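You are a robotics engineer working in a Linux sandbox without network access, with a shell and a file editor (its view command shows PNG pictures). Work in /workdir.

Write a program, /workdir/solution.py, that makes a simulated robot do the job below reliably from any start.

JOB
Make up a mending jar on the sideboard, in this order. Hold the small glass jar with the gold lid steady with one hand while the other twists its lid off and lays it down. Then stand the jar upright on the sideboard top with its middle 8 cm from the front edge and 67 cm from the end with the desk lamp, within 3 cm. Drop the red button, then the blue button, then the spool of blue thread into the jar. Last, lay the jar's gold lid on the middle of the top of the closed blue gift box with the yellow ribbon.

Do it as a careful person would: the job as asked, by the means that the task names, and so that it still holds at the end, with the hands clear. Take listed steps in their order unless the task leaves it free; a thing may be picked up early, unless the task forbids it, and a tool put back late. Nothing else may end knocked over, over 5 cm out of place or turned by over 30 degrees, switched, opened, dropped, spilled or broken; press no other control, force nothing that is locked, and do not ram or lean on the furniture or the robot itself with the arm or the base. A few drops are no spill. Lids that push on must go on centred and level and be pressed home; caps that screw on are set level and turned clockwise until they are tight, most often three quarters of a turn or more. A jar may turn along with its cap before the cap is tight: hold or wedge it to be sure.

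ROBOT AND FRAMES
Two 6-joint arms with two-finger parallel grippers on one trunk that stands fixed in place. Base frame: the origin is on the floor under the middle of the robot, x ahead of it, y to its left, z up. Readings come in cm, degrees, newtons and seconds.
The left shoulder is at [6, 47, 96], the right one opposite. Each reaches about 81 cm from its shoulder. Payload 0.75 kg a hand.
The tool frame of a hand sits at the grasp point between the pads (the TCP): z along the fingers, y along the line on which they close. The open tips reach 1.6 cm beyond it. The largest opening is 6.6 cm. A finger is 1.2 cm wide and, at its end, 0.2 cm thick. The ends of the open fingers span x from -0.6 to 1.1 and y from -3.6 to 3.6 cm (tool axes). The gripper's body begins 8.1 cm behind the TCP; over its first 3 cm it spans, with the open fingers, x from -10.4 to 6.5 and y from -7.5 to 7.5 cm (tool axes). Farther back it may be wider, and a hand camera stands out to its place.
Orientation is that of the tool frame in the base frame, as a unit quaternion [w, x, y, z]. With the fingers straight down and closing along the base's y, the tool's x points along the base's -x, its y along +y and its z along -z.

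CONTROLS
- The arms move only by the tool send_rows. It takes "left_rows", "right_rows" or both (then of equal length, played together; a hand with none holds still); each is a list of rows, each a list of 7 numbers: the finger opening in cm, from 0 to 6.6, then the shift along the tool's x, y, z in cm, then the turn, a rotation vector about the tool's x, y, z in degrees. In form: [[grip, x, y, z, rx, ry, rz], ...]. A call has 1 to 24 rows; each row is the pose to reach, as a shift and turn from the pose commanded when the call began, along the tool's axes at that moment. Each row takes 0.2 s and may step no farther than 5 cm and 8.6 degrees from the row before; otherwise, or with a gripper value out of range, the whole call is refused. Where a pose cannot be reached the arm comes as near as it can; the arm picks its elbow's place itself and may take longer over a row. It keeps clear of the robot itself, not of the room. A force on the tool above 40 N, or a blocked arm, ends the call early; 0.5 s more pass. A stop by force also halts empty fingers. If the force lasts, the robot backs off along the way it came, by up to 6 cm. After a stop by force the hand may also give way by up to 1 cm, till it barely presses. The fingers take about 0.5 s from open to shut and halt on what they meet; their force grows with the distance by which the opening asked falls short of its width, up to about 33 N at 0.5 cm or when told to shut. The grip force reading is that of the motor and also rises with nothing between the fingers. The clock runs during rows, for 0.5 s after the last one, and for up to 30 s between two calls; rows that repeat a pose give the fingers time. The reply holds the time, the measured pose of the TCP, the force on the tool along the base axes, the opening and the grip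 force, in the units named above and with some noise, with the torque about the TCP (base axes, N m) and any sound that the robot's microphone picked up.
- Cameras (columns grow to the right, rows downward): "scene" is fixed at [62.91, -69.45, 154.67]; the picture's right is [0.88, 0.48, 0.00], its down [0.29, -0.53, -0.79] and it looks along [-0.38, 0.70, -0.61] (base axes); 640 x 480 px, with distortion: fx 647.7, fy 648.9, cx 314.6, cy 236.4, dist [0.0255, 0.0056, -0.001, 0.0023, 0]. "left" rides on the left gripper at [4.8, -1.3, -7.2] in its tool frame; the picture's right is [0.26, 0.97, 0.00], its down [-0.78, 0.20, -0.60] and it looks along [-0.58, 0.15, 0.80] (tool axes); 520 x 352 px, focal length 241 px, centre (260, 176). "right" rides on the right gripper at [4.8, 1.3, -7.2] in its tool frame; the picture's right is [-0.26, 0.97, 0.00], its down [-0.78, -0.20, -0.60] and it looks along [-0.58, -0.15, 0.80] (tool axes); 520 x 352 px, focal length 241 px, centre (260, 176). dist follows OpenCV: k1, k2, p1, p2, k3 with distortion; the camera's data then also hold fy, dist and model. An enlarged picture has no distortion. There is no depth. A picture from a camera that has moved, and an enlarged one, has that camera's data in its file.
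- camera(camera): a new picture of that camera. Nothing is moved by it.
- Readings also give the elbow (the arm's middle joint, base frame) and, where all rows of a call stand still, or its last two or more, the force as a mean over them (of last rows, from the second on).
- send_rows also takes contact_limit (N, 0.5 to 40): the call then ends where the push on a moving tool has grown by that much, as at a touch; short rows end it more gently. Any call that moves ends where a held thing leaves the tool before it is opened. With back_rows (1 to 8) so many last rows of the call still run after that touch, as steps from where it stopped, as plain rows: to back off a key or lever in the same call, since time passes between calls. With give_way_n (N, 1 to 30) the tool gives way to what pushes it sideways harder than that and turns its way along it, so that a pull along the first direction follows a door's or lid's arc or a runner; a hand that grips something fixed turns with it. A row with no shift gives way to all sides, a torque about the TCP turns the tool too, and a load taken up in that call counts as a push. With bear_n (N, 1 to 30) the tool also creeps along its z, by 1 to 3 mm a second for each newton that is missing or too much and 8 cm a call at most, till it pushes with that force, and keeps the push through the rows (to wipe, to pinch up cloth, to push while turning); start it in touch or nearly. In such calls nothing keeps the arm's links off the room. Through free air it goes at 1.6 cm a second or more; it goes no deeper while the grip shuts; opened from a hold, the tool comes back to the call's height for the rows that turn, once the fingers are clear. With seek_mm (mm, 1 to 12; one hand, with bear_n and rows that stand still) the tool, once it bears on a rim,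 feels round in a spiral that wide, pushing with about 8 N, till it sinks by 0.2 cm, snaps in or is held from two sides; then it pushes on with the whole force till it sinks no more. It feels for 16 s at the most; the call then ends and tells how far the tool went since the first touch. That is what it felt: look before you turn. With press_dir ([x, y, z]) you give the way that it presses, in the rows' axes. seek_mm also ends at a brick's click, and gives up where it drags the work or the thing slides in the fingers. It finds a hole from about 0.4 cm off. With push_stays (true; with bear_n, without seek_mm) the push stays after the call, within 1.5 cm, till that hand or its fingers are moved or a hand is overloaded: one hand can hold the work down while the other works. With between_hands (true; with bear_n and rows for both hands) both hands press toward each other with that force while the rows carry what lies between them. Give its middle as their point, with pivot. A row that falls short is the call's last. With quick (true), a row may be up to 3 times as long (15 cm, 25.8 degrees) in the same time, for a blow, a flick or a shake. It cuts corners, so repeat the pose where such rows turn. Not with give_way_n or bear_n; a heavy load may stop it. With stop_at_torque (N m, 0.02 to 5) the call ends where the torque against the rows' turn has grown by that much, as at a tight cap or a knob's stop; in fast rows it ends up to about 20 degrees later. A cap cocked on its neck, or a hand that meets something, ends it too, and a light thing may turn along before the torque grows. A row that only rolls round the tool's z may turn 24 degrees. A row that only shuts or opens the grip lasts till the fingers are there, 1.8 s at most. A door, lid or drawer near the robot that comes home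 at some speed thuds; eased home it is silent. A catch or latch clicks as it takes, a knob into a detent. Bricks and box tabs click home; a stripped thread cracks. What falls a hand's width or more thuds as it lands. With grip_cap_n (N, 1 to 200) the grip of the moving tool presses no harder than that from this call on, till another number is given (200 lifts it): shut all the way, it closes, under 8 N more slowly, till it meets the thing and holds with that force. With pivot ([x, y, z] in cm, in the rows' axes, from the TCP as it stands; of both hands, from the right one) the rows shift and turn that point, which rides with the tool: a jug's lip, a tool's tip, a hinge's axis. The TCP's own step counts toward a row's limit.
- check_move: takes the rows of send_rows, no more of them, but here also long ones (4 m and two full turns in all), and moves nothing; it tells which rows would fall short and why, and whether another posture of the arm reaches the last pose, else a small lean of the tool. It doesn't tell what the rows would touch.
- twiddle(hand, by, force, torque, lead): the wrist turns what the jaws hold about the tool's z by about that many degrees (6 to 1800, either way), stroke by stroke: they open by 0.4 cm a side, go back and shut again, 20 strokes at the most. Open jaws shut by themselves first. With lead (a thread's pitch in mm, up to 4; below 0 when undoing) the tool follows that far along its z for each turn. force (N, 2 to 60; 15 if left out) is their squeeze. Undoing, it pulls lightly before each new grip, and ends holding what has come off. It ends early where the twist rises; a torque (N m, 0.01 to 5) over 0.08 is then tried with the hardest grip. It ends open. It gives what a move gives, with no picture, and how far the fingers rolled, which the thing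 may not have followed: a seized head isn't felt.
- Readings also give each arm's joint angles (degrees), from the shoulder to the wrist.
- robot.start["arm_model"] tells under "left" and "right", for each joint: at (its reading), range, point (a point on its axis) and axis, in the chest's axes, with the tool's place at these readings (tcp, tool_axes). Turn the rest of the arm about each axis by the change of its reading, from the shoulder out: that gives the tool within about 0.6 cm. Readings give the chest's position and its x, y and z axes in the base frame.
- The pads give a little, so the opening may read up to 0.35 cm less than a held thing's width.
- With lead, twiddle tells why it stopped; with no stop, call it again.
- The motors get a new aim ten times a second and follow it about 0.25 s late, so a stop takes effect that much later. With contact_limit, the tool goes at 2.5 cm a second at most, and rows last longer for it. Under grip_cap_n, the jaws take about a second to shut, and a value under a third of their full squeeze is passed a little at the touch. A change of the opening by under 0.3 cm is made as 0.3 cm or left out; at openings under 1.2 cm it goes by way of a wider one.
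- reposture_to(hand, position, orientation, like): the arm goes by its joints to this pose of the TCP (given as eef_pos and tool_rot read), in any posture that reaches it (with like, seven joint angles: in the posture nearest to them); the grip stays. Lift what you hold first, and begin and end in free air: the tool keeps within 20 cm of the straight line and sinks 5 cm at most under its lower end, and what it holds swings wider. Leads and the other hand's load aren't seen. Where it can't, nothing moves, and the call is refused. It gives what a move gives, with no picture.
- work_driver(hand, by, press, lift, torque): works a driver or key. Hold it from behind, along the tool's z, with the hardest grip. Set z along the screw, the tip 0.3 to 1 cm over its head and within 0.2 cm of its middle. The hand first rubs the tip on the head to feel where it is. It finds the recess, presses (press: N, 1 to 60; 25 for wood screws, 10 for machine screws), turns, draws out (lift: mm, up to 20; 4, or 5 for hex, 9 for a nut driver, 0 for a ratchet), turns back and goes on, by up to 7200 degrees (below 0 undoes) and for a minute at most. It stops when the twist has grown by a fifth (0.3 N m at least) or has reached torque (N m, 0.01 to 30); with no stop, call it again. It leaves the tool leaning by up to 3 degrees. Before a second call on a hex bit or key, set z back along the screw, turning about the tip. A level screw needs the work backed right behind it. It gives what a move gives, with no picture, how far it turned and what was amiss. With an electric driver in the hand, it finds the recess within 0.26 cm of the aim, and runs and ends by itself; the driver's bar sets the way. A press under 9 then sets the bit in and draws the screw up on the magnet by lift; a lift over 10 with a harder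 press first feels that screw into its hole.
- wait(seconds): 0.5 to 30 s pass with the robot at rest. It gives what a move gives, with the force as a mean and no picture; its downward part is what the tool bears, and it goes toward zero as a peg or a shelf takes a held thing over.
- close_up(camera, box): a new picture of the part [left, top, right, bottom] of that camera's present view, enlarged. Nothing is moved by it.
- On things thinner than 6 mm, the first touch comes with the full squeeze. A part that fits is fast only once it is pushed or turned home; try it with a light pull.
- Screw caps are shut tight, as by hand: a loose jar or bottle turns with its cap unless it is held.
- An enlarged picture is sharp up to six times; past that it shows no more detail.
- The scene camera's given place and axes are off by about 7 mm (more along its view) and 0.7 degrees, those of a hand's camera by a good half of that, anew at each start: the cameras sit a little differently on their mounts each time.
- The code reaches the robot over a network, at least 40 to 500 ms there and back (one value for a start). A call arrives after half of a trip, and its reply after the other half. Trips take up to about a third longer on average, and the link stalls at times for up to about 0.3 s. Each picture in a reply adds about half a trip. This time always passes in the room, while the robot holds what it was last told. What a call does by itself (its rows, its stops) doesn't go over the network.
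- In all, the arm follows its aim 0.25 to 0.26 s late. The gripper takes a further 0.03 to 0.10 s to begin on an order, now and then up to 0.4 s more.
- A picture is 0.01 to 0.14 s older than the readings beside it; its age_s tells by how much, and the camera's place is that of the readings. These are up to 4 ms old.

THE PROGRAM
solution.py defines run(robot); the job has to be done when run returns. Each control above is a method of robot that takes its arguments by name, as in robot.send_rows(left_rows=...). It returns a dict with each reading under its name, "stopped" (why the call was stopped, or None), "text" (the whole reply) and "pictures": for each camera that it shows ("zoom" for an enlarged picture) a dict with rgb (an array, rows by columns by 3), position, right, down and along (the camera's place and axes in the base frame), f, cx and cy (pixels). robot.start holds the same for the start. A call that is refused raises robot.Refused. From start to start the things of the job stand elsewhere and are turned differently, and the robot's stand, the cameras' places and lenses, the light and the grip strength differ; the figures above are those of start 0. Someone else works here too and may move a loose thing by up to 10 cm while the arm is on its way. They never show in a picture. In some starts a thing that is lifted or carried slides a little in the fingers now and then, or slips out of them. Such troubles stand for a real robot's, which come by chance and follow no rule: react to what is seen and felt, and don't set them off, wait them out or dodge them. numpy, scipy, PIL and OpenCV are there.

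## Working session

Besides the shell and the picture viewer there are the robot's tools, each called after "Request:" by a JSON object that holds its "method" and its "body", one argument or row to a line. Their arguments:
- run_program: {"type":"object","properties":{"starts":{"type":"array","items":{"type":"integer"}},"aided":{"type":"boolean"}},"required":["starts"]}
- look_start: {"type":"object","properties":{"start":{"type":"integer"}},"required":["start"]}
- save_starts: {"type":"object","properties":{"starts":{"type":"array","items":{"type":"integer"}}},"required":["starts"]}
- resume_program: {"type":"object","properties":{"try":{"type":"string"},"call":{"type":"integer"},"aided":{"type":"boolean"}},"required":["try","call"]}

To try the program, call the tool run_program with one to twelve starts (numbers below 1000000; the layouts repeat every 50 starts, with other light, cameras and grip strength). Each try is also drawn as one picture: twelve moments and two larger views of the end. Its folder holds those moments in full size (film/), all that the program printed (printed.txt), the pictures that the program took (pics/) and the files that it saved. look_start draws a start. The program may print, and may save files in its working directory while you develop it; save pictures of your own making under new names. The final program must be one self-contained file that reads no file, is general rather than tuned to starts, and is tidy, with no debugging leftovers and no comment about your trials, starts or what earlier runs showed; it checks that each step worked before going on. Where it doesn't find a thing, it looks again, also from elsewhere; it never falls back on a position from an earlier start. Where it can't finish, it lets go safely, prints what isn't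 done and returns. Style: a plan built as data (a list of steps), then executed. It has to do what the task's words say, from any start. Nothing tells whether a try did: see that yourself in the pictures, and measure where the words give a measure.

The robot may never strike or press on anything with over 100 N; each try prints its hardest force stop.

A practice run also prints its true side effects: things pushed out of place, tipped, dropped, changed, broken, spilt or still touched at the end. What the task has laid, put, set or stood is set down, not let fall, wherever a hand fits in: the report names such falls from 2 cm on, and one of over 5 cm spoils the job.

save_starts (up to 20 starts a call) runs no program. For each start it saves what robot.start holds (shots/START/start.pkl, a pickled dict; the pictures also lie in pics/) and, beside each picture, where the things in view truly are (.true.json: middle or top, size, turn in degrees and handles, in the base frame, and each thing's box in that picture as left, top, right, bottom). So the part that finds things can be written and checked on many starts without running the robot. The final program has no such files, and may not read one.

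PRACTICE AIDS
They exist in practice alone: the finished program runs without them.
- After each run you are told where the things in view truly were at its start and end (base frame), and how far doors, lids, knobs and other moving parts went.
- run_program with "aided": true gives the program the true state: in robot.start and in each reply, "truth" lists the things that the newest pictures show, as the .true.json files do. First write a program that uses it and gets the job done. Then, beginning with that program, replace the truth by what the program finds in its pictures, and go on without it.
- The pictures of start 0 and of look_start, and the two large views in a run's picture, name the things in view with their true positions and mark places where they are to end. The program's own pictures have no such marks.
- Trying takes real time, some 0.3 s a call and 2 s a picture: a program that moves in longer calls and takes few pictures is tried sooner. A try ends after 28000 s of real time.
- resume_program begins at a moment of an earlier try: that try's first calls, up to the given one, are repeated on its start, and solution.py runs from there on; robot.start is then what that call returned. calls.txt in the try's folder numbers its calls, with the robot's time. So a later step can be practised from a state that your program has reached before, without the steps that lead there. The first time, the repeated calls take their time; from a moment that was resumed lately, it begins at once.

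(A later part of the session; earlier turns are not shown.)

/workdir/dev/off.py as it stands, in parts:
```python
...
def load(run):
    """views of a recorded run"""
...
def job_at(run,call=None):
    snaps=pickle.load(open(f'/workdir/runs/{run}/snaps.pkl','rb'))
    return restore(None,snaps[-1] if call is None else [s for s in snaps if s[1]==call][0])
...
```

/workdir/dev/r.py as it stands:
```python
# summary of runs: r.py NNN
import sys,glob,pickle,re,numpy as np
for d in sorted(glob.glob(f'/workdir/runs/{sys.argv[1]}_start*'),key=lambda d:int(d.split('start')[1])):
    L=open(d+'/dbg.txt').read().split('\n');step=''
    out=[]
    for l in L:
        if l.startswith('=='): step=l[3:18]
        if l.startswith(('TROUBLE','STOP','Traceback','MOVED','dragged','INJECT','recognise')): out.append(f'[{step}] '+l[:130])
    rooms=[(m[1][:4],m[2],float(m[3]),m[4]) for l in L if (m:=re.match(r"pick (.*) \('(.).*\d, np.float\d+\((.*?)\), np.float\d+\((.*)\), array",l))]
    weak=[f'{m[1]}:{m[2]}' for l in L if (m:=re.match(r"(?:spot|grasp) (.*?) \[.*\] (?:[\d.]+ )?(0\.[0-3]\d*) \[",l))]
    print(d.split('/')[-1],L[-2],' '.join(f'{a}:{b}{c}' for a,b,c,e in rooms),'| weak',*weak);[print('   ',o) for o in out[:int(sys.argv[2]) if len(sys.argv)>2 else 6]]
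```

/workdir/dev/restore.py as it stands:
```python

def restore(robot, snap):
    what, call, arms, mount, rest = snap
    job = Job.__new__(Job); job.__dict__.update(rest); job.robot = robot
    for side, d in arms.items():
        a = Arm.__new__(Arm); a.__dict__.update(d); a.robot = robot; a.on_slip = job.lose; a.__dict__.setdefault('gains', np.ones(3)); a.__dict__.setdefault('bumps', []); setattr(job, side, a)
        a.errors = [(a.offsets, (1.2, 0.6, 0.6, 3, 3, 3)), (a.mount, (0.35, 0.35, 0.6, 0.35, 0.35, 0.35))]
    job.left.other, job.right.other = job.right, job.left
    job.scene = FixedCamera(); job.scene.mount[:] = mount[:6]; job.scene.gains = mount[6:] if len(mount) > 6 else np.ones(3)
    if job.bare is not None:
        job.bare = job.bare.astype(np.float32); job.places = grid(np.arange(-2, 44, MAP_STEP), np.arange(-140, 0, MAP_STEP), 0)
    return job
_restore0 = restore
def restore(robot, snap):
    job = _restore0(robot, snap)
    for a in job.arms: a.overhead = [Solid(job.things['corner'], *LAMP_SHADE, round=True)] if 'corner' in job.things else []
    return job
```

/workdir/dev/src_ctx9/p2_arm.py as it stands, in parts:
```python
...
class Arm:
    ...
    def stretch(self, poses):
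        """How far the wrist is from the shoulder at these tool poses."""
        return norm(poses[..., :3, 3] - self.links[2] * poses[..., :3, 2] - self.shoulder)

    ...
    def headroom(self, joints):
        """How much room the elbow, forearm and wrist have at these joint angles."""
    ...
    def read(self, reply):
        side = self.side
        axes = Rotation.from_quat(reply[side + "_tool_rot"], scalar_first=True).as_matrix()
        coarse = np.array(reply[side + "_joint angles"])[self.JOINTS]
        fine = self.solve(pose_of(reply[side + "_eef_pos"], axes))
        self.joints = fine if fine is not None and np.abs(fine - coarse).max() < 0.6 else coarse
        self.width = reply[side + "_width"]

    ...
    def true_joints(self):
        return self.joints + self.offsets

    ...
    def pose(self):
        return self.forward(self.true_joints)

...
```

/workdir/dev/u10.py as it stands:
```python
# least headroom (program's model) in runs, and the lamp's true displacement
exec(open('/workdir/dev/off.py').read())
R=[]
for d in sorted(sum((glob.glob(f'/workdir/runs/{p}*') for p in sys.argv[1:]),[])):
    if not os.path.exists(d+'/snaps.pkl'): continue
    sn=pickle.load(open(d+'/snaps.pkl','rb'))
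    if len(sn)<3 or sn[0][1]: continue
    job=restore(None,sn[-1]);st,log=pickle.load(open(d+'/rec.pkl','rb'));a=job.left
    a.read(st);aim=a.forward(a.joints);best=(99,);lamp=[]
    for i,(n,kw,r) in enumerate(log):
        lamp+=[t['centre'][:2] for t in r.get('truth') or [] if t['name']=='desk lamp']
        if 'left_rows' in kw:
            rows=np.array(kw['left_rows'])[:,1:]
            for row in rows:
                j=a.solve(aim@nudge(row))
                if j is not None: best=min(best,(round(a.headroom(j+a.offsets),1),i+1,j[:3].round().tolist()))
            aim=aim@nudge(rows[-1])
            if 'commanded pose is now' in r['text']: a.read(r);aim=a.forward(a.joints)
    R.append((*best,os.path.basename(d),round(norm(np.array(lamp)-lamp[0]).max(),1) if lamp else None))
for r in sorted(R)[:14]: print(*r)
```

Request:
{"method": "run_program", "body": {
  "starts": [263,264,313,314,363,364,259,275],
  "aided": true
}}

```text
start 263: the program ran to its end; ended at 462 s after 293 calls; force stops 3, the hardest at 40 N; side effects: none; picture: runs/047_start263/film.png
truly, at the start (base frame, cm): small honey jar middle [40.0, 8.0, 95.5], turned -90.0 degrees; sideboard top top [44.8, -9.0, 80.0], turned -90.0 degrees; coat button middle [51.2, 3.9, 80.2], turned -180.0 degrees; jar small top [40.0, 8.0, 92.7], turned -90.0 degrees; coat button middle [36.1, -13.2, 80.2], turned 41.0 degrees; thread spool middle [26.0, -13.6, 82.1], turned 66.0 degrees; small honey jar lid middle [40.0, 8.0, 98.2], turned -90.0 degrees; gift box lid middle [40.0, 8.0, 89.7], turned -90.0 degrees; gift box middle [40.0, 8.0, 84.8], turned -90.0 degrees; cash box key middle [43.9, -18.1, 83.6], turned to 0.0 degrees (shut 0.0, open 90.0); coin middle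 [31.0, -21.0, 80.1], turned -90.0 degrees; cash box lid middle [52.8, -18.0, 87.6], turned to -0.0 degrees (shut 0.0, open 105.0); coin middle [29.0, -25.0, 80.1], turned -90.0 degrees; coin middle [31.0, -29.0, 80.1], turned -90.0 degrees; coin middle [29.0, -33.0, 80.1], turned -90.0 degrees; twenty pence till key middle [36.0, -45.8, 93.4], slid to -0.0 (shut 0.0, open 0.4)
truly, at the end (base frame, cm): small honey jar middle [31.8, -6.2, 83.2], turned -120.0 degrees; sideboard top top [44.8, -9.0, 80.0], turned -90.0 degrees; coat button middle [31.8, -6.3, 80.6], turned -179.0 degrees; jar small top [31.8, -6.2, 80.4], turned -120.0 degrees; coat button middle [31.9, -7.1, 81.1], turned 43.0 degrees; thread spool middle [32.1, -6.0, 83.5], turned 82.0 degrees; small honey jar lid middle [40.1, 8.3, 92.9], turned -149.0 degrees; gift box lid middle [40.0, 8.0, 89.7], turned -90.0 degrees; twenty pence till key middle [36.0, -45.8, 93.4], slid to -0.0 (shut 0.0, open 0.4); fifty pence till key middle [36.0, -51.4, 93.4], slid to -0.0 (shut 0.0, open 0.4); coin middle [29.0, -33.0, 80.1], turned -90.0 degrees; coin middle [29.0, -25.0, 80.1], turned -90.0 degrees; coin middle [31.0, -29.0, 80.1], turned -90.0 degrees; one pound fifty till key middle [36.0, -57.0, 93.4], slid to -0.0 (shut 0.0, open 0.4); coin middle [31.0, -21.0, 80.1], turned -90.0 degrees; clear till key middle [36.0, -62.6, 93.4], slid to -0.0 (shut 0.0, open 0.4)
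truly, parts that move: cash box key turns from 0 (shut) to 90 (open) degrees: 0 at the start, 0 to 0 on the way, 0 at the end; cash box lid turns from 0 (shut) to 105 (open) degrees: -0 at the start, -0 to -0 on the way, -0 at the end; twenty pence till key slides from 0 (shut) to 4 (open) mm: -0 at the start, -0 to -0 on the way, -0 at the end; fifty pence till key slides from 0 (shut) to 4 (open) mm: -0 at the start, -0 to -0 on the way, -0 at the end; one pound fifty till key slides from 0 (shut) to 4 (open) mm: -0 at the start, -0 to -0 on the way, -0 at the end; clear till key slides from 0 (shut) to 4 (open) mm: -0 at the start, -0 to -0 on the way, -0 at the end; desk lamp switch slides from 0 (shut) to 2 (open) mm: -0 at the start, -0 to -0 on the way, -0 at the end; top sideboard drawer slides from 0 (shut) to 308 (open) mm: 0 at the start, 0 to 0 on the way, 0 at the end
drop the red button into the jar: the left hand was stopped on its way
drop the red button into the jar: the left hand was stopped on its way
drop the red button into the jar: the left hand was stopped on its way

start 264: the program ran to its end; ended at 550 s after 355 calls; force stops 1, the hardest at 40 N; side effects: none; picture: runs/047_start264/film.png
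truly, at the start (base frame, cm): small honey jar middle [45.0, 13.0, 95.5], turned -90.0 degrees; sideboard top top [49.8, -4.0, 80.0], turned -90.0 degrees; coat button middle [55.0, 8.8, 80.2], turned -142.0 degrees; jar small top [45.0, 13.0, 92.7], turned -90.0 degrees; coat button middle [31.7, -14.2, 80.2], turned 97.0 degrees; thread spool middle [36.0, -8.1, 82.1], turned 66.0 degrees; small honey jar lid middle [45.0, 13.0, 98.2], turned -90.0 degrees; gift box lid middle [45.0, 13.0, 89.7], turned -90.0 degrees; fifty pence till key middle [41.0, -46.4, 93.4], slid to -0.0 (shut 0.0, open 0.4); one pound fifty till key middle [41.0, -52.0, 93.4], slid to -0.0 (shut 0.0, open 0.4); twenty pence till key middle [41.0, -40.8, 93.4], slid to -0.0 (shut 0.0, open 0.4); clear till key middle [41.0, -57.6, 93.4], slid to -0.0 (shut 0.0, open 0.4); cash till key middle [41.0, -63.2, 93.4], slid to -0.0 (shut 0.0, open 0.4); shop till middle [48.0, -52.0, 90.2], turned -90.0 degrees; till drawer middle [42.6, -52.0, 83.2], slid to 0.0 (shut 0.0, open 15.0); gift box middle [45.0, 13.0, 84.8], turned -90.0 degrees
truly, at the end (base frame, cm): small honey jar middle [37.1, -1.2, 83.2], turned -60.0 degrees; sideboard top top [49.8, -4.0, 80.0], turned -90.0 degrees; coat button middle [37.1, -1.5, 80.6], turned -150.0 degrees; jar small top [37.1, -1.2, 80.4], turned -60.0 degrees; coat button middle [37.4, -0.2, 81.1], turned 102.0 degrees; thread spool middle [37.2, -1.0, 83.5], turned 65.0 degrees; small honey jar lid middle [45.1, 12.6, 92.9], turned -163.0 degrees; gift box lid middle [45.0, 13.0, 89.7], turned -90.0 degrees; twenty pence till key middle [41.0, -40.8, 93.4], slid to -0.0 (shut 0.0, open 0.4); fifty pence till key middle [41.0, -46.4, 93.4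], slid to -0.0 (shut 0.0, open 0.4); one pound fifty till key middle [41.0, -52.0, 93.4], slid to -0.0 (shut 0.0, open 0.4); coin middle [34.0, -28.0, 80.1], turned -90.0 degrees; coin middle [36.0, -24.0, 80.1], turned -90.0 degrees; coin middle [34.0, -20.0, 80.1], turned -90.0 degrees; coin middle [36.0, -16.0, 80.1], turned -90.0 degrees
truly, parts that move: fifty pence till key slides from 0 (shut) to 4 (open) mm: -0 at the start, -0 to -0 on the way, -0 at the end; one pound fifty till key slides from 0 (shut) to 4 (open) mm: -0 at the start, -0 to -0 on the way, -0 at the end; twenty pence till key slides from 0 (shut) to 4 (open) mm: -0 at the start, -0 to -0 on the way, -0 at the end; clear till key slides from 0 (shut) to 4 (open) mm: -0 at the start, -0 to -0 on the way, -0 at the end; cash till key slides from 0 (shut) to 4 (open) mm: -0 at the start, -0 to -0 on the way, -0 at the end; till drawer slides from 0 (shut) to 150 (open) mm: 0 at the start, 0 to 0 on the way, 0 at the end; desk lamp switch slides from 0 (shut) to 2 (open) mm: -0 at the start, -0 to -0 on the way, -0 at the end; cash box key turns from 0 (shut) to 90 (open) degrees: 0 at the start, 0 to 0 on the way, 0 at the end
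drop the red button into the jar: the left hand was stopped on its way

start 313: the program ran to its end; ended at 564 s after 305 calls; force stops 0; side effects: none; picture: runs/047_start313/film.png
truly, at the start (base frame, cm): small honey jar middle [40.0, 8.0, 95.5], turned -90.0 degrees; sideboard top top [44.8, -9.0, 80.0], turned -90.0 degrees; coat button middle [51.2, 3.9, 80.2], turned -180.0 degrees; jar small top [40.0, 8.0, 92.7], turned -90.0 degrees; coat button middle [36.1, -13.2, 80.2], turned 41.0 degrees; thread spool middle [26.0, -13.6, 82.1], turned 66.0 degrees; small honey jar lid middle [40.0, 8.0, 98.2], turned -90.0 degrees; gift box lid middle [40.0, 8.0, 89.7], turned -90.0 degrees; twenty pence till key middle [36.0, -45.8, 93.4], slid to -0.0 (shut 0.0, open 0.4); fifty pence till key middle [36.0, -51.4, 93.4], slid to -0.0 (shut 0.0, open 0.4); one pound fifty till key middle [36.0, -57.0, 93.4], slid to -0.0 (shut 0.0, open 0.4); clear till key middle [36.0, -62.6, 93.4], slid to -0.0 (shut 0.0, open 0.4); cash till key middle [36.0, -68.2, 93.4], slid to -0.0 (shut 0.0, open 0.4); shop till middle [43.0, -57.0, 90.2], turned -90.0 degrees; till drawer middle [37.6, -57.0, 83.2], slid to 0.0 (shut 0.0, open 15.0); gift box middle [40.0, 8.0, 84.8], turned -90.0 degrees
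truly, at the end (base frame, cm): small honey jar middle [31.9, -6.2, 83.2], turned -110.0 degrees; sideboard top top [44.8, -9.0, 80.0], turned -90.0 degrees; coat button middle [32.0, -6.4, 80.6], turned -149.0 degrees; jar small top [31.9, -6.2, 80.4], turned -110.0 degrees; coat button middle [32.0, -5.7, 81.1], turned 40.0 degrees; thread spool middle [32.0, -6.4, 83.5], turned 71.0 degrees; small honey jar lid middle [40.3, 8.2, 92.9], turned -140.0 degrees; gift box lid middle [40.0, 8.0, 89.7], turned -90.0 degrees; twenty pence till key middle [36.0, -45.8, 93.4], slid to -0.0 (shut 0.0, open 0.4); fifty pence till key middle [36.0, -51.4, 93.4], slid to -0.0 (shut 0.0, open 0.4); coin middle [29.0, -33.0, 80.1], turned -90.0 degrees; coin middle [29.0, -25.0, 80.1], turned -90.0 degrees; coin middle [31.0, -29.0, 80.1], turned -90.0 degrees; one pound fifty till key middle [36.0, -57.0, 93.4], slid to -0.0 (shut 0.0, open 0.4); coin middle [31.0, -21.0, 80.1], turned -90.0 degrees; clear till key middle [36.0, -62.6, 93.4], slid to -0.0 (shut 0.0, open 0.4)
truly, parts that move: twenty pence till key slides from 0 (shut) to 4 (open) mm: -0 at the start, -0 to -0 on the way, -0 at the end; fifty pence till key slides from 0 (shut) to 4 (open) mm: -0 at the start, -0 to -0 on the way, -0 at the end; one pound fifty till key slides from 0 (shut) to 4 (open) mm: -0 at the start, -0 to -0 on the way, -0 at the end; clear till key slides from 0 (shut) to 4 (open) mm: -0 at the start, -0 to -0 on the way, -0 at the end; cash till key slides from 0 (shut) to 4 (open) mm: -0 at the start, -0 to -0 on the way, -0 at the end; till drawer slides from 0 (shut) to 150 (open) mm: 0 at the start, 0 to 0 on the way, 0 at the end; desk lamp switch slides from 0 (shut) to 2 (open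) mm: -0 at the start, -0 to -0 on the way, -0 at the end; cash box key turns from 0 (shut) to 90 (open) degrees: 0 at the start, 0 to 0 on the way, 0 at the end

start 314: the program ran to its end; ended at 482 s after 327 calls; force stops 0; side effects: none; picture: runs/047_start314/film.png
truly, at the start (base frame, cm): small honey jar middle [45.0, 13.0, 95.5], turned -90.0 degrees; sideboard top top [49.8, -4.0, 80.0], turned -90.0 degrees; coat button middle [55.0, 8.8, 80.2], turned -142.0 degrees; jar small top [45.0, 13.0, 92.7], turned -90.0 degrees; coat button middle [31.7, -14.2, 80.2], turned 97.0 degrees; thread spool middle [36.0, -8.1, 82.1], turned 66.0 degrees; small honey jar lid middle [45.0, 13.0, 98.2], turned -90.0 degrees; gift box lid middle [45.0, 13.0, 89.7], turned -90.0 degrees; fifty pence till key middle [41.0, -46.4, 93.4], slid to -0.0 (shut 0.0, open 0.4); one pound fifty till key middle [41.0, -52.0, 93.4], slid to -0.0 (shut 0.0, open 0.4); twenty pence till key middle [41.0, -40.8, 93.4], slid to -0.0 (shut 0.0, open 0.4); clear till key middle [41.0, -57.6, 93.4], slid to -0.0 (shut 0.0, open 0.4); cash till key middle [41.0, -63.2, 93.4], slid to -0.0 (shut 0.0, open 0.4); shop till middle [48.0, -52.0, 90.2], turned -90.0 degrees; till drawer middle [42.6, -52.0, 83.2], slid to 0.0 (shut 0.0, open 15.0); gift box middle [45.0, 13.0, 84.8], turned -90.0 degrees
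truly, at the end (base frame, cm): small honey jar middle [36.6, -1.4, 83.2], turned -75.0 degrees; sideboard top top [49.8, -4.0, 80.0], turned -90.0 degrees; coat button middle [37.1, -1.4, 80.6], turned -149.0 degrees; jar small top [36.6, -1.4, 80.4], turned -75.0 degrees; coat button middle [37.3, -1.4, 81.1], turned 96.0 degrees; thread spool middle [36.4, -1.7, 83.5], turned 63.0 degrees; small honey jar lid middle [45.0, 12.7, 92.9], turned -150.0 degrees; gift box lid middle [45.0, 12.9, 89.7], turned -90.0 degrees; twenty pence till key middle [41.0, -40.8, 93.4], slid to -0.0 (shut 0.0, open 0.4); fifty pence till key middle [41.0, -46.4, 93.4], slid to -0.0 (shut 0.0, open 0.4); one pound fifty till key middle [41.0, -52.0, 93.4], slid to -0.0 (shut 0.0, open 0.4); coin middle [34.0, -28.0, 80.1], turned -90.0 degrees; coin middle [36.0, -24.0, 80.1], turned -90.0 degrees; coin middle [34.0, -20.0, 80.1], turned -90.0 degrees; clear till key middle [41.0, -57.6, 93.4], slid to -0.0 (shut 0.0, open 0.4); coin middle [36.0, -16.0, 80.1], turned -90.0 degrees
truly, parts that move: fifty pence till key slides from 0 (shut) to 4 (open) mm: -0 at the start, -0 to -0 on the way, -0 at the end; one pound fifty till key slides from 0 (shut) to 4 (open) mm: -0 at the start, -0 to -0 on the way, -0 at the end; twenty pence till key slides from 0 (shut) to 4 (open) mm: -0 at the start, -0 to -0 on the way, -0 at the end; clear till key slides from 0 (shut) to 4 (open) mm: -0 at the start, -0 to -0 on the way, -0 at the end; cash till key slides from 0 (shut) to 4 (open) mm: -0 at the start, -0 to -0 on the way, -0 at the end; till drawer slides from 0 (shut) to 150 (open) mm: 0 at the start, 0 to 0 on the way, 0 at the end; cash box key turns from 0 (shut) to 90 (open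) degrees: 0 at the start, 0 to 0 on the way, 0 at the end; cash box lid turns from 0 (shut) to 105 (open) degrees: -0 at the start, -0 to -0 on the way, -0 at the end

start 363: the program ran to its end; ended at 420 s after 269 calls; force stops 0; side effects: none; picture: runs/047_start363/film.png
truly, at the start (base frame, cm): small honey jar middle [40.0, 8.0, 95.5], turned -90.0 degrees; sideboard top top [44.8, -9.0, 80.0], turned -90.0 degrees; coat button middle [51.2, 3.9, 80.2], turned -180.0 degrees; jar small top [40.0, 8.0, 92.7], turned -90.0 degrees; coat button middle [36.1, -13.2, 80.2], turned 41.0 degrees; thread spool middle [26.0, -13.6, 82.1], turned 66.0 degrees; small honey jar lid middle [40.0, 8.0, 98.2], turned -90.0 degrees; gift box lid middle [40.0, 8.0, 89.7], turned -90.0 degrees; gift box middle [40.0, 8.0, 84.8], turned -90.0 degrees; cash box key middle [43.9, -18.1, 83.6], turned to 0.0 degrees (shut 0.0, open 90.0); coin middle [31.0, -21.0, 80.1], turned -90.0 degrees; coin middle [29.0, -25.0, 80.1], turned -90.0 degrees; cash box lid middle [52.7, -18.0, 87.6], turned to -0.0 degrees (shut 0.0, open 105.0); coin middle [31.0, -29.0, 80.1], turned -90.0 degrees; twenty pence till key middle [36.0, -45.8, 93.4], slid to -0.0 (shut 0.0, open 0.4); coin middle [29.0, -33.0, 80.1], turned -90.0 degrees
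truly, at the end (base frame, cm): small honey jar middle [32.1, -6.2, 83.2], turned -120.0 degrees; sideboard top top [44.8, -9.0, 80.0], turned -90.0 degrees; coat button middle [32.2, -5.9, 80.6], turned 170.0 degrees; jar small top [32.1, -6.2, 80.4], turned -120.0 degrees; coat button middle [32.2, -5.6, 81.1], turned 39.0 degrees; thread spool middle [32.2, -6.4, 83.5], turned 61.0 degrees; small honey jar lid middle [40.3, 8.2, 92.9], turned -130.0 degrees; gift box lid middle [40.0, 8.1, 89.7], turned -90.0 degrees; twenty pence till key middle [36.0, -45.8, 93.4], slid to -0.0 (shut 0.0, open 0.4); fifty pence till key middle [36.0, -51.4, 93.4], slid to -0.0 (shut 0.0, open 0.4); coin middle [29.0, -33.0, 80.1], turned -90.0 degrees; coin middle [29.0, -25.0, 80.1], turned -90.0 degrees; coin middle [31.0, -29.0, 80.1], turned -90.0 degrees; one pound fifty till key middle [36.0, -57.0, 93.4], slid to -0.0 (shut 0.0, open 0.4); coin middle [31.0, -21.0, 80.1], turned -90.0 degrees; clear till key middle [36.0, -62.6, 93.4], slid to -0.0 (shut 0.0, open 0.4)
truly, parts that move: cash box key turns from 0 (shut) to 90 (open) degrees: 0 at the start, 0 to 0 on the way, 0 at the end; cash box lid turns from 0 (shut) to 105 (open) degrees: -0 at the start, -0 to -0 on the way, -0 at the end; twenty pence till key slides from 0 (shut) to 4 (open) mm: -0 at the start, -0 to -0 on the way, -0 at the end; fifty pence till key slides from 0 (shut) to 4 (open) mm: -0 at the start, -0 to -0 on the way, -0 at the end; one pound fifty till key slides from 0 (shut) to 4 (open) mm: -0 at the start, -0 to -0 on the way, -0 at the end; clear till key slides from 0 (shut) to 4 (open) mm: -0 at the start, -0 to -0 on the way, -0 at the end; desk lamp switch slides from 0 (shut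) to 2 (open) mm: -0 at the start, -0 to -0 on the way, -0 at the end; top sideboard drawer slides from 0 (shut) to 308 (open) mm: 0 at the start, 0 to 0 on the way, 0 at the end

start 364: the program ran to its end; ended at 296 s after 142 calls; force stops 0; side effects: none; picture: runs/047_start364/film.png
truly, at the start (base frame, cm): small honey jar middle [45.0, 13.0, 95.5], turned -90.0 degrees; sideboard top top [49.8, -4.0, 80.0], turned -90.0 degrees; coat button middle [55.0, 8.8, 80.2], turned -142.0 degrees; jar small top [45.0, 13.0, 92.7], turned -90.0 degrees; coat button middle [31.7, -14.2, 80.2], turned 97.0 degrees; thread spool middle [36.0, -8.1, 82.1], turned 66.0 degrees; small honey jar lid middle [45.0, 13.0, 98.2], turned -90.0 degrees; gift box lid middle [45.0, 13.0, 89.7], turned -90.0 degrees; fifty pence till key middle [41.0, -46.4, 93.4], slid to -0.0 (shut 0.0, open 0.4); one pound fifty till key middle [41.0, -52.0, 93.4], slid to -0.0 (shut 0.0, open 0.4); twenty pence till key middle [41.0, -40.8, 93.4], slid to -0.0 (shut 0.0, open 0.4); clear till key middle [41.0, -57.6, 93.4], slid to -0.0 (shut 0.0, open 0.4); cash till key middle [41.0, -63.2, 93.4], slid to -0.0 (shut 0.0, open 0.4); shop till middle [48.0, -52.0, 90.2], turned -90.0 degrees; till drawer middle [42.6, -52.0, 83.2], slid to 0.0 (shut 0.0, open 15.0); gift box middle [45.0, 13.0, 84.8], turned -90.0 degrees
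truly, at the end (base frame, cm): small honey jar middle [37.1, -1.1, 83.2], turned -107.0 degrees; sideboard top top [49.8, -4.0, 80.0], turned -90.0 degrees; coat button middle [55.8, 3.6, 80.2], turned -141.0 degrees; jar small top [37.1, -1.1, 80.4], turned -107.0 degrees; coat button middle [31.7, -14.2, 80.2], turned 97.0 degrees; thread spool middle [36.0, -8.1, 82.1], turned 66.0 degrees; small honey jar lid middle [42.6, -23.5, 80.8], turned 129.0 degrees; gift box lid middle [45.0, 13.0, 89.7], turned -90.0 degrees; twenty pence till key middle [41.0, -40.8, 93.4], slid to -0.0 (shut 0.0, open 0.4); fifty pence till key middle [41.0, -46.4, 93.4], slid to -0.0 (shut 0.0, open 0.4); one pound fifty till key middle [41.0, -52.0, 93.4], slid to -0.0 (shut 0.0, open 0.4); coin middle [34.0, -28.0, 80.1], turned -90.0 degrees; coin middle [36.0, -24.0, 80.1], turned -90.0 degrees; coin middle [34.0, -20.0, 80.1], turned -90.0 degrees; clear till key middle [41.0, -57.6, 93.4], slid to -0.0 (shut 0.0, open 0.4); coin middle [36.0, -16.0, 80.1], turned -90.0 degrees
truly, parts that move: fifty pence till key slides from 0 (shut) to 4 (open) mm: -0 at the start, -0 to -0 on the way, -0 at the end; one pound fifty till key slides from 0 (shut) to 4 (open) mm: -0 at the start, -0 to -0 on the way, -0 at the end; twenty pence till key slides from 0 (shut) to 4 (open) mm: -0 at the start, -0 to -0 on the way, -0 at the end; clear till key slides from 0 (shut) to 4 (open) mm: -0 at the start, -0 to -0 on the way, -0 at the end; cash till key slides from 0 (shut) to 4 (open) mm: -0 at the start, -0 to -0 on the way, -0 at the end; till drawer slides from 0 (shut) to 150 (open) mm: 0 at the start, 0 to 0 on the way, 0 at the end; cash box key turns from 0 (shut) to 90 (open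) degrees: 0 at the start, 0 to 0 on the way, 0 at the end; cash box lid turns from 0 (shut) to 105 (open) degrees: -0 at the start, -0 to -0 on the way, -0 at the end
drop the red button into the jar: the red button has been moved
drop the red button into the jar: no hand can get at the red button
drop the red button into the jar: no hand can get at the red button
drop the red button into the jar: no hand can get at the red button
drop the red button into the jar: no hand can get at the red button
drop the red button into the jar: no hand can get at the red button
drop the red button into the jar: no hand can get at the red button
Not done: drop the red button into the jar; drop the blue button into the jar; drop the spool into the jar; lay the lid on the gift box; draw the hands clear

start 259: the program ran to its end; ended at 518 s after 299 calls; force stops 0; side effects: none; picture: runs/047_start259/film.png
truly, at the start (base frame, cm): small honey jar middle [40.0, 18.0, 95.5], turned -90.0 degrees; sideboard top top [44.8, 1.0, 80.0], turned -90.0 degrees; coat button middle [52.1, 8.9, 80.2], turned -44.0 degrees; jar small top [40.0, 18.0, 92.7], turned -90.0 degrees; coat button middle [36.5, -14.4, 80.2], turned 42.0 degrees; thread spool middle [40.3, -6.8, 82.1], turned -127.0 degrees; small honey jar lid middle [40.0, 18.0, 98.2], turned -90.0 degrees; gift box lid middle [40.0, 18.0, 89.7], turned -90.0 degrees; one pound fifty till key middle [36.0, -47.0, 93.4], slid to -0.0 (shut 0.0, open 0.4); fifty pence till key middle [36.0, -41.4, 93.4], slid to -0.0 (shut 0.0, open 0.4); clear till key middle [36.0, -52.6, 93.4], slid to -0.0 (shut 0.0, open 0.4); twenty pence till key middle [36.0, -35.8, 93.4], slid to -0.0 (shut 0.0, open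 0.4); cash till key middle [36.0, -58.2, 93.4], slid to -0.0 (shut 0.0, open 0.4); shop till middle [43.0, -47.0, 90.2], turned -90.0 degrees; till drawer middle [37.6, -47.0, 83.2], slid to 0.0 (shut 0.0, open 15.0); gift box middle [40.0, 18.0, 84.8], turned -90.0 degrees
truly, at the end (base frame, cm): small honey jar middle [32.2, 3.5, 83.2], turned -120.0 degrees; sideboard top top [44.8, 1.0, 80.0], turned -90.0 degrees; coat button middle [32.1, 3.5, 80.6], turned -54.0 degrees; jar small top [32.2, 3.5, 80.4], turned -120.0 degrees; coat button middle [32.8, 2.9, 81.1], turned 60.0 degrees; thread spool middle [32.3, 3.2, 83.5], turned -136.0 degrees; small honey jar lid middle [40.2, 17.7, 92.9], turned 60.0 degrees; gift box lid middle [40.0, 18.0, 89.7], turned -90.0 degrees; twenty pence till key middle [36.0, -35.8, 93.4], slid to -0.0 (shut 0.0, open 0.4); fifty pence till key middle [36.0, -41.4, 93.4], slid to -0.0 (shut 0.0, open 0.4); one pound fifty till key middle [36.0, -47.0, 93.4], slid to -0.0 (shut 0.0, open 0.4); clear till key middle [36.0, -52.6, 93.4], slid to -0.0 (shut 0.0, open 0.4); coin middle [29.0, -23.0, 80.1], turned -90.0 degrees; coin middle [31.0, -19.0, 80.1], turned -90.0 degrees; till drawer middle [37.6, -47.0, 83.2], slid to 0.0 (shut 0.0, open 15.0); coin middle [29.0, -15.0, 80.1], turned -90.0 degrees
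truly, parts that move: one pound fifty till key slides from 0 (shut) to 4 (open) mm: -0 at the start, -0 to -0 on the way, -0 at the end; fifty pence till key slides from 0 (shut) to 4 (open) mm: -0 at the start, -0 to -0 on the way, -0 at the end; clear till key slides from 0 (shut) to 4 (open) mm: -0 at the start, -0 to -0 on the way, -0 at the end; twenty pence till key slides from 0 (shut) to 4 (open) mm: -0 at the start, -0 to -0 on the way, -0 at the end; cash till key slides from 0 (shut) to 4 (open) mm: -0 at the start, -0 to -0 on the way, -0 at the end; till drawer slides from 0 (shut) to 150 (open) mm: 0 at the start, 0 to 0 on the way, 0 at the end; cash box lid turns from 0 (shut) to 105 (open) degrees: -0 at the start, -0 to -0 on the way, -0 at the end; cash box key turns from 0 (shut) to 90 (open) degrees: 0 at the start, 0 to 0 on the way, 0 at the end

start 275: the simulator could not run this start; take another
```

```bash
cd /workdir && python3 dev/r.py 047 | cut -c1-220; python3 dev/u10.py 047; cat dev/d.sh; for r in 263 264; do echo == $r; grep -n -B7 -A3 'STOP' runs/047_start$r/dbg.txt | cut -c1-250 | grep -v settle; done
```

```text
047_start259 cpu 45 calls 299 clos:l1.6 jar:r1.3 red :l0.3 blue:r2.5 spoo:l1.2 lid:r1.6 lid:l1.8 | weak
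047_start263 cpu 56 calls 293 clos:l1.6 jar:r1.4 red :l1.5 red :l1.5 red :l1.5 red :l1.5 blue:r1.6 spoo:r2.9 lid:r1.8 | weak
    [drop the red bu] STOP 166 send_rows stopped in row 2 (left hand): the force on the tool passed its limit at 40 N (the readings are from after the s
    [drop the red bu] TROUBLE the left hand was stopped on its way 167
    [drop the red bu] STOP 168 send_rows stopped in row 3 (left hand): the force on the tool passed its limit at 40 N (the readings are from after the s
    [drop the red bu] TROUBLE the left hand was stopped on its way 169
    [drop the red bu] STOP 170 send_rows stopped in row 4 (left hand): the force on the tool passed its limit at 40 N (the readings are from after the s
    [drop the red bu] TROUBLE the left hand was stopped on its way 171
047_start264 cpu 62 calls 355 clos:l1.8 jar:r1.4 red :l1.9 red :l1.9 blue:r4.7 spoo:r2.5 lid:r1.8 lid:l1.5 | weak
    [drop the red bu] STOP 186 send_rows stopped in row 5 (left hand): the force on the tool passed its limit at 40 N (the readings are from after the s
    [drop the red bu] TROUBLE the left hand was stopped on its way 187
047_start313 cpu 71 calls 305 clos:l1.5 jar:r1.2 red :l1.9 blue:r1.6 spoo:r2.9 lid:r1.8 | weak
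047_start314 cpu 54 calls 327 clos:l1.8 jar:r1.3 red :l2.1 blue:r4.7 spoo:r1.8 lid:r3.2 lid:l1.6 | weak
047_start363 cpu 58 calls 269 clos:l1.6 jar:r1.3 red :l1.7 blue:r1.7 spoo:r2.9 lid:r1.6 | weak
047_start364 cpu 278 calls 142 clos:l1.6 jar:r1.4 | weak
    [drop the red bu] TROUBLE the red button has been moved 140
    [drop the red bu] TROUBLE no hand can get at the red button 140
    [drop the red bu] TROUBLE no hand can get at the red button 140
    [drop the red bu] TROUBLE no hand can get at the red button 140
    [drop the red bu] TROUBLE no hand can get at the red button 140
    [drop the red bu] TROUBLE no hand can get at the red button 140
-2.3 175 [16.0, 44.0, 66.0] 047_start313 2.6
-1.6 161 [1.0, 53.0, 58.0] 047_start314 0.2
-1.6 188 [2.0, 52.0, 54.0] 047_start264 0.2
-1.4 163 [18.0, 54.0, 47.0] 047_start263 0.8
-0.9 155 [19.0, 49.0, 53.0] 047_start363 1.8
3.9 136 [15.0, 48.0, 48.0] 047_start364 0.0
9.0 10 [22.0, 22.0, 57.0] 047_start259 0.0
#!/bin/bash
# d.sh run [from-pattern]
grep -v '   settle' /workdir/runs/$1/dbg.txt | sed -n "/${2:-== hold}/,\$p" | sed -E 's/np.float(64|32)//g; s/array//g; s/ +/ /g' | cut -c1-${3:-190}
== 263
109-   touch 0.75 [ 0.13 -0.12 -0.29]
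110-wiped [ 0.88  1.13 -0.01] [3.67 5.72 0.  ]
111-wiped [ 3.33  4.74 -0.06] [3.67 5.72 0.  ]
112-wiped [ 3.67  5.28 -0.06] [3.67 5.72 0.  ]
113-spot red button [55.16 12.85 80.  ] [-0.08  2.59  0.  ] 0.54 [([55.6, 12.7], 80.0, 0), ([36.1, -13.2], 80.0, 0)]
114-pick red button ('left', array([55.2 , 13.03, 81.75]), np.float64(28.0), 4.4, np.float64(1.5), np.float64(0.94), array([0.04, 0.24, 0.97]))
115-travel left [55.49 14.7  88.55] 1 -0.1 [ 24.  49.  51.  28.  75. -82.]
116:STOP 166 send_rows stopped in row 2 (left hand): the force on the tool passed its limit at 40 N (the readings are from after the stop); the commanded pose is now the measured one
117-TROUBLE the left hand was stopped on its way 167
118-== drop the red button into the jar 167
119-pick red button ('left', array([55.2 , 13.03, 81.75]), np.float64(28.0), 4.4, np.float64(1.5), np.float64(0.94), array([0.04, 0.24, 0.97]))
120-travel left [55.49 14.7  88.55] 1 -0.0 [ 24.  49.  51.  28.  75. -82.]
121:STOP 168 send_rows stopped in row 3 (left hand): the force on the tool passed its limit at 40 N (the readings are from after the stop); the commanded pose is now the measured one
122-TROUBLE the left hand was stopped on its way 169
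123-== drop the red button into the jar 169
124-pick red button ('left', array([55.2 , 13.03, 81.75]), np.float64(28.0), 4.4, np.float64(1.5), np.float64(0.94), array([0.04, 0.24, 0.97]))
125-travel left [55.49 14.7  88.55] 1 -0.0 [ 24.  49.  51.  28.  75. -82.]
126:STOP 170 send_rows stopped in row 4 (left hand): the force on the tool passed its limit at 40 N (the readings are from after the stop); the commanded pose is now the measured one
127-TROUBLE the left hand was stopped on its way 171
128-== drop the red button into the jar 171
129-pick red button ('left', array([55.2 , 13.03, 81.75]), np.float64(28.0), 4.4, np.float64(1.5), np.float64(0.94), array([0.04, 0.24, 0.97]))
== 264
122-wiped [ 0.19  1.92 -0.07] [ 0.84 12.61  0.  ]
123-wiped [ 0.43  5.89 -0.13] [ 0.84 12.61  0.  ]
124-wiped [ 0.79  9.81 -0.15] [ 0.84 12.61  0.  ]
125-wiped [ 1.06 12.21 -0.15] [ 0.84 12.61  0.  ]
126-spot red button [55.9  21.38 80.  ] [-0.42 -0.14  0.  ] 0.87 [([55.4, 21.4], 80.0, 0)]
127-pick red button ('left', array([55.91, 21.48, 81.75]), np.float64(24.0), 4.4, np.float64(1.9), np.float64(0.58), array([0.04, 0.41, 0.91]))
128-travel left [56.16 24.32 88.14] 1 0.0 [ 16.  41.  65.  25.  71. -87.]
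129:STOP 186 send_rows stopped in row 5 (left hand): the force on the tool passed its limit at 40 N (the readings are from after the stop); the commanded pose is now the measured one
130-TROUBLE the left hand was stopped on its way 187
131-== drop the red button into the jar 187
132-pick red button ('left', array([55.91, 21.48, 81.75]), np.float64(24.0), 4.4, np.float64(1.9), np.float64(0.58), array([0.04, 0.41, 0.91]))
```

```bash
cd /workdir && sed -n '/== drop the red/,$p' runs/047_start364/dbg.txt | cut -c1-250 | grep -v settle | head -40
```

```text
== drop the red button into the jar 133
touch plan ('left', array([-0.21, -0.74, -0.63]), np.float64(0.5291745409357143), np.float64(0.8129690254469458)) -inf
travel right [ 16.31 -32.26 114.  ] 1 0.5 [ 55. -31. 103.   0. 108.  -0.]
travel left [57.17 14.62 85.88] 19 -0.4 [17. 60. 44. 54. 80. 29.]
spot red button [56.09  3.63 80.  ] [ 0.72 -5.03  0.  ] 0.94 [([55.8, 3.6], 80.0, 0)]
TROUBLE the red button has been moved 140
== drop the red button into the jar 140
touch plan None -inf
TROUBLE no hand can get at the red button 140
== drop the red button into the jar 140
touch plan None -inf
TROUBLE no hand can get at the red button 140
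== drop the red button into the jar 140
touch plan None -inf
TROUBLE no hand can get at the red button 140
== drop the red button into the jar 140
touch plan None -inf
TROUBLE no hand can get at the red button 140
== drop the red button into the jar 140
touch plan None -inf
TROUBLE no hand can get at the red button 140
== drop the red button into the jar 140
touch plan None -inf
TROUBLE no hand can get at the red button 140
travel left [ 16.31  32.26 114.  ] 3 0.0 [ 55. -31. 103.   0. 108.  -0.]
cpu 278 calls 142
```

```bash
cd /workdir && cat > dev/u14.py <<'E'
# per-call headroom, force and lamp place: u14.py RUN first last
exec(open('/workdir/dev/off.py').read())
d='/workdir/runs/'+sys.argv[1];job=job_at(sys.argv[1]);st,log=pickle.load(open(d+'/rec.pkl','rb'));a=job.left
for i,(n,kw,r) in enumerate(log):
    if 'left_eef_pos' in r: a.read(r)
    if int(sys.argv[2])<=i+1<=int(sys.argv[3]):
        lamp=[t['centre'][:2] for t in r.get('truth') or [] if t['name']=='desk lamp']
        print(i+1,n[:6],len(kw.get('left_rows',[])),a.pose[:3,3],a.true_joints[:3].round(),'st',round(a.stretch(a.pose),1),'H',round(a.headroom(a.true_joints),1),r.get('left_force'),lamp,'STOP' if r.get('stopped') else '')
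E
python3 dev/u14.py 047_start263 158 173; echo; python3 dev/u14.py 047_start313 168 180; echo;  python3 dev/u14.py 047_start264 178 190; echo;  python3 dev/u14.py 047_start363 150 160
```

```text
158 send_r 8 [54.06  9.3  81.76] [25. 64. 41.] st 58.5 H 2.1 [-24.2, 5.8, 14.1] [] 
159 send_r 1 [54.4   9.85 81.76] [24. 64. 40.] st 58.6 H 1.9 [-23.8, 4.3, 16.8] [] 
160 send_r 3 [54.76 10.61 81.81] [24. 64. 40.] st 58.6 H 1.6 [17.3, -12.3, 3.4] [] 
161 send_r 2 [54.78 10.65 81.81] [24. 64. 41.] st 58.6 H 1.5 [16.8, -11.1, 3.0] [] 
162 send_r 3 [55.17 12.45 81.88] [22. 64. 41.] st 58.6 H 0.8 [19.3, -10.2, -2.0] [] 
163 send_r 6 [55.18 16.01 85.05] [19. 57. 47.] st 57.7 H -1.2 [30.2, -12.8, -7.2] [[45.1, 49.1]] 
164 wait 0 [55.15 16.01 85.07] [19. 57. 47.] st 57.7 H -1.2 [26.9, -12.1, -9.2] [[45.1, 49.1]] 
165 camera 0 [55.15 16.01 85.07] [19. 57. 47.] st 57.7 H -1.2 None [[45.1, 49.1]] 
166 send_r 14 [55.07 16.21 85.01] [19. 57. 47.] st 57.6 H -1.2 [1.1, -0.9, 1.6] [[45.1, 49.2]] STOP
167 send_r 1 [54.99 16.25 85.11] [19. 57. 47.] st 57.6 H -1.2 [-7.0, -1.3, -9.7] [[45.1, 49.2]] 
168 send_r 14 [55.09 16.37 84.63] [19. 57. 48.] st 57.5 H -1.2 [-11.0, 2.4, -0.9] [[45.1, 49.2]] STOP
169 send_r 1 [54.99 16.32 85.01] [19. 57. 48.] st 57.6 H -1.2 [31.6, -12.9, -10.0] [[45.1, 49.2]] 
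170 send_r 14 [54.71 16.19 84.05] [19. 56. 50.] st 57.1 H -1.1 [-11.4, 2.6, 0.7] [[45.2, 49.4]] STOP
171 send_r 2 [54.87 16.84 85.21] [18. 56. 50.] st 57.2 H -1.4 [0.0, -2.3, -8.9] [[45.2, 49.8]] 
172 send_r 14 [56.08 14.54 90.49] [24. 48. 49.] st 57.3 H 1.0 [-22.8, 10.4, -2.8] [] 
173 send_r 2 [55.66 14.73 89.09] [24. 48. 51.] st 57.0 H 1.1 [5.3, -1.3, 6.7] [] 

168 send_r 1 [51.04  6.69 81.9 ] [29. 57. 55.] st 56.3 H 3.2 [-6.9, 3.7, 6.1] [] 
169 send_r 8 [51.11  8.32 81.83] [27. 55. 59.] st 55.4 H 2.4 [20.9, -13.7, 1.2] [] 
170 send_r 8 [51.35 12.48 81.8 ] [24. 51. 66.] st 53.8 H 0.6 [18.9, -12.8, 5.0] [] 
171 send_r 2 [51.42 13.31 81.8 ] [23. 51. 67.] st 53.6 H 0.3 [14.3, -12.7, 8.7] [] 
172 send_r 3 [51.43 13.82 81.85] [22. 51. 66.] st 53.7 H 0.2 [-9.5, -2.3, 3.5] [] 
173 send_r 2 [51.47 13.91 81.84] [22. 51. 67.] st 53.7 H 0.1 [-8.0, -1.5, 4.4] [] 
174 send_r 3 [51.66 15.75 81.92] [20. 50. 67.] st 53.5 H -0.6 [18.2, -8.8, -4.1] [] 
175 send_r 4 [52.91 18.89 85.79] [17. 47. 66.] st 53.9 H -2.1 [-0.8, -1.2, -8.6] [[43.8, 51.2]] 
176 wait 0 [52.95 18.91 85.87] [17. 47. 66.] st 53.9 H -2.1 [0.0, -2.0, -8.5] [[43.8, 51.2]] 
177 camera 0 [52.95 18.91 85.87] [17. 47. 66.] st 53.9 H -2.1 None [[43.8, 51.2]] 
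178 send_r 12 [52.54 18.28 89.06] [24. 41. 62.] st 54.7 H 1.0 [-22.4, 10.8, -1.8] [[43.8, 51.2]] 
179 send_r 1 [52.41 18.14 88.39] [25. 42. 62.] st 54.8 H 1.2 [-22.0, 10.7, -1.1] [[43.8, 51.2]] 
180 wait 0 [52.45 18.11 88.39] [25. 42. 61.] st 54.9 H 1.2 [-21.5, 10.4, -1.1] [[43.8, 51.2]] 

178 send_r 8 [56.57 18.95 81.46] [13. 60. 55.] st 56.3 H 2.7 [20.9, -8.8, 6.3] [] 
179 send_r 5 [56.84 21.35 81.45] [10. 59. 56.] st 56.1 H 1.7 [19.5, -8.6, 10.3] [[50.1, 54.0]] 
180 send_r 3 [56.65 22.09 81.46] [10. 59. 57.] st 55.9 H 1.6 [22.5, -7.8, 4.1] [[50.1, 54.0]] 
181 send_r 2 [56.64 22.15 81.46] [10. 59. 57.] st 55.9 H 1.5 [20.6, -6.2, 3.4] [[50.1, 54.0]] 
182 send_r 3 [56.89 24.36 81.42] [ 8. 59. 56.] st 56.0 H 0.7 [-14.9, 1.2, -0.5] [[50.1, 54.0]] 
183 send_r 4 [57.82 27.43 84.23] [ 4. 58. 53.] st 56.6 H -0.6 [-4.4, -1.2, -8.0] [[50.1, 54.0]] 
184 wait 0 [57.85 27.43 84.36] [ 4. 58. 53.] st 56.7 H -0.5 [-3.0, -1.4, -8.5] [[50.1, 54.0]] 
185 camera 0 [57.85 27.43 84.36] [ 4. 58. 53.] st 56.7 H -0.5 None [[50.1, 54.0]] 
186 send_r 24 [57.64 27.78 84.98] [ 5. 58. 49.] st 57.4 H -0.4 [14.6, 0.9, 2.4] [[50.1, 54.0]] STOP
187 send_r 3 [58.08 27.4  85.08] [ 4. 57. 53.] st 56.6 H -0.3 [30.0, -2.2, -5.9] [[50.1, 54.0]] 
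188 send_r 24 [56.36 24.89 88.73] [15. 41. 65.] st 54.0 H 3.1 [25.1, -5.1, -1.5] [[50.0, 54.2]] 
189 send_r 5 [56.26 24.68 89.08] [16. 39. 66.] st 53.8 H 3.6 [24.8, -6.2, -1.8] [[50.0, 54.2]] 
190 send_r 1 [56.15 24.44 88.62] [16. 40. 66.] st 53.8 H 3.8 [-9.2, 2.4, 2.5] [[50.0, 54.2]] 

150 send_r 8 [52.42 10.16 81.82] [26. 56. 55.] st 56.3 H 1.7 [18.4, -13.2, 3.3] [] 
151 send_r 1 [52.46 10.45 81.74] [25. 56. 55.] st 56.3 H 1.6 [15.2, -12.7, 17.3] [] 
152 send_r 3 [52.78 11.6  81.86] [25. 56. 54.] st 56.4 H 1.3 [-13.3, 4.0, 1.0] [] 
153 send_r 2 [52.8  11.63 81.86] [24. 56. 54.] st 56.4 H 1.2 [-12.1, 3.4, 1.2] [] 
154 send_r 3 [52.98 13.06 81.92] [23. 56. 55.] st 56.3 H 0.6 [7.9, -5.0, -5.1] [] 
155 send_r 5 [54.24 16.08 86.2 ] [20. 52. 53.] st 56.6 H -0.9 [0.1, -1.8, -9.8] [[44.4, 50.5]] 
156 wait 0 [54.29 16.07 86.29] [20. 52. 53.] st 56.6 H -0.9 [2.3, -3.0, -8.6] [[44.4, 50.5]] 
157 camera 0 [54.29 16.07 86.29] [20. 52. 53.] st 56.6 H -0.9 None [[44.4, 50.5]] 
158 send_r 13 [53.72 15.24 88.64] [23. 46. 58.] st 55.6 H 0.6 [-0.7, 0.8, -9.4] [[44.3, 50.6]] 
159 wait 0 [53.74 15.21 88.7 ] [23. 46. 58.] st 55.6 H 0.7 [0.2, 0.2, -8.6] [[44.3, 50.6]] 
160 camera 0 [53.74 15.21 88.7 ] [23. 46. 58.] st 55.6 H 0.7 None [[44.3, 50.6]] 
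```

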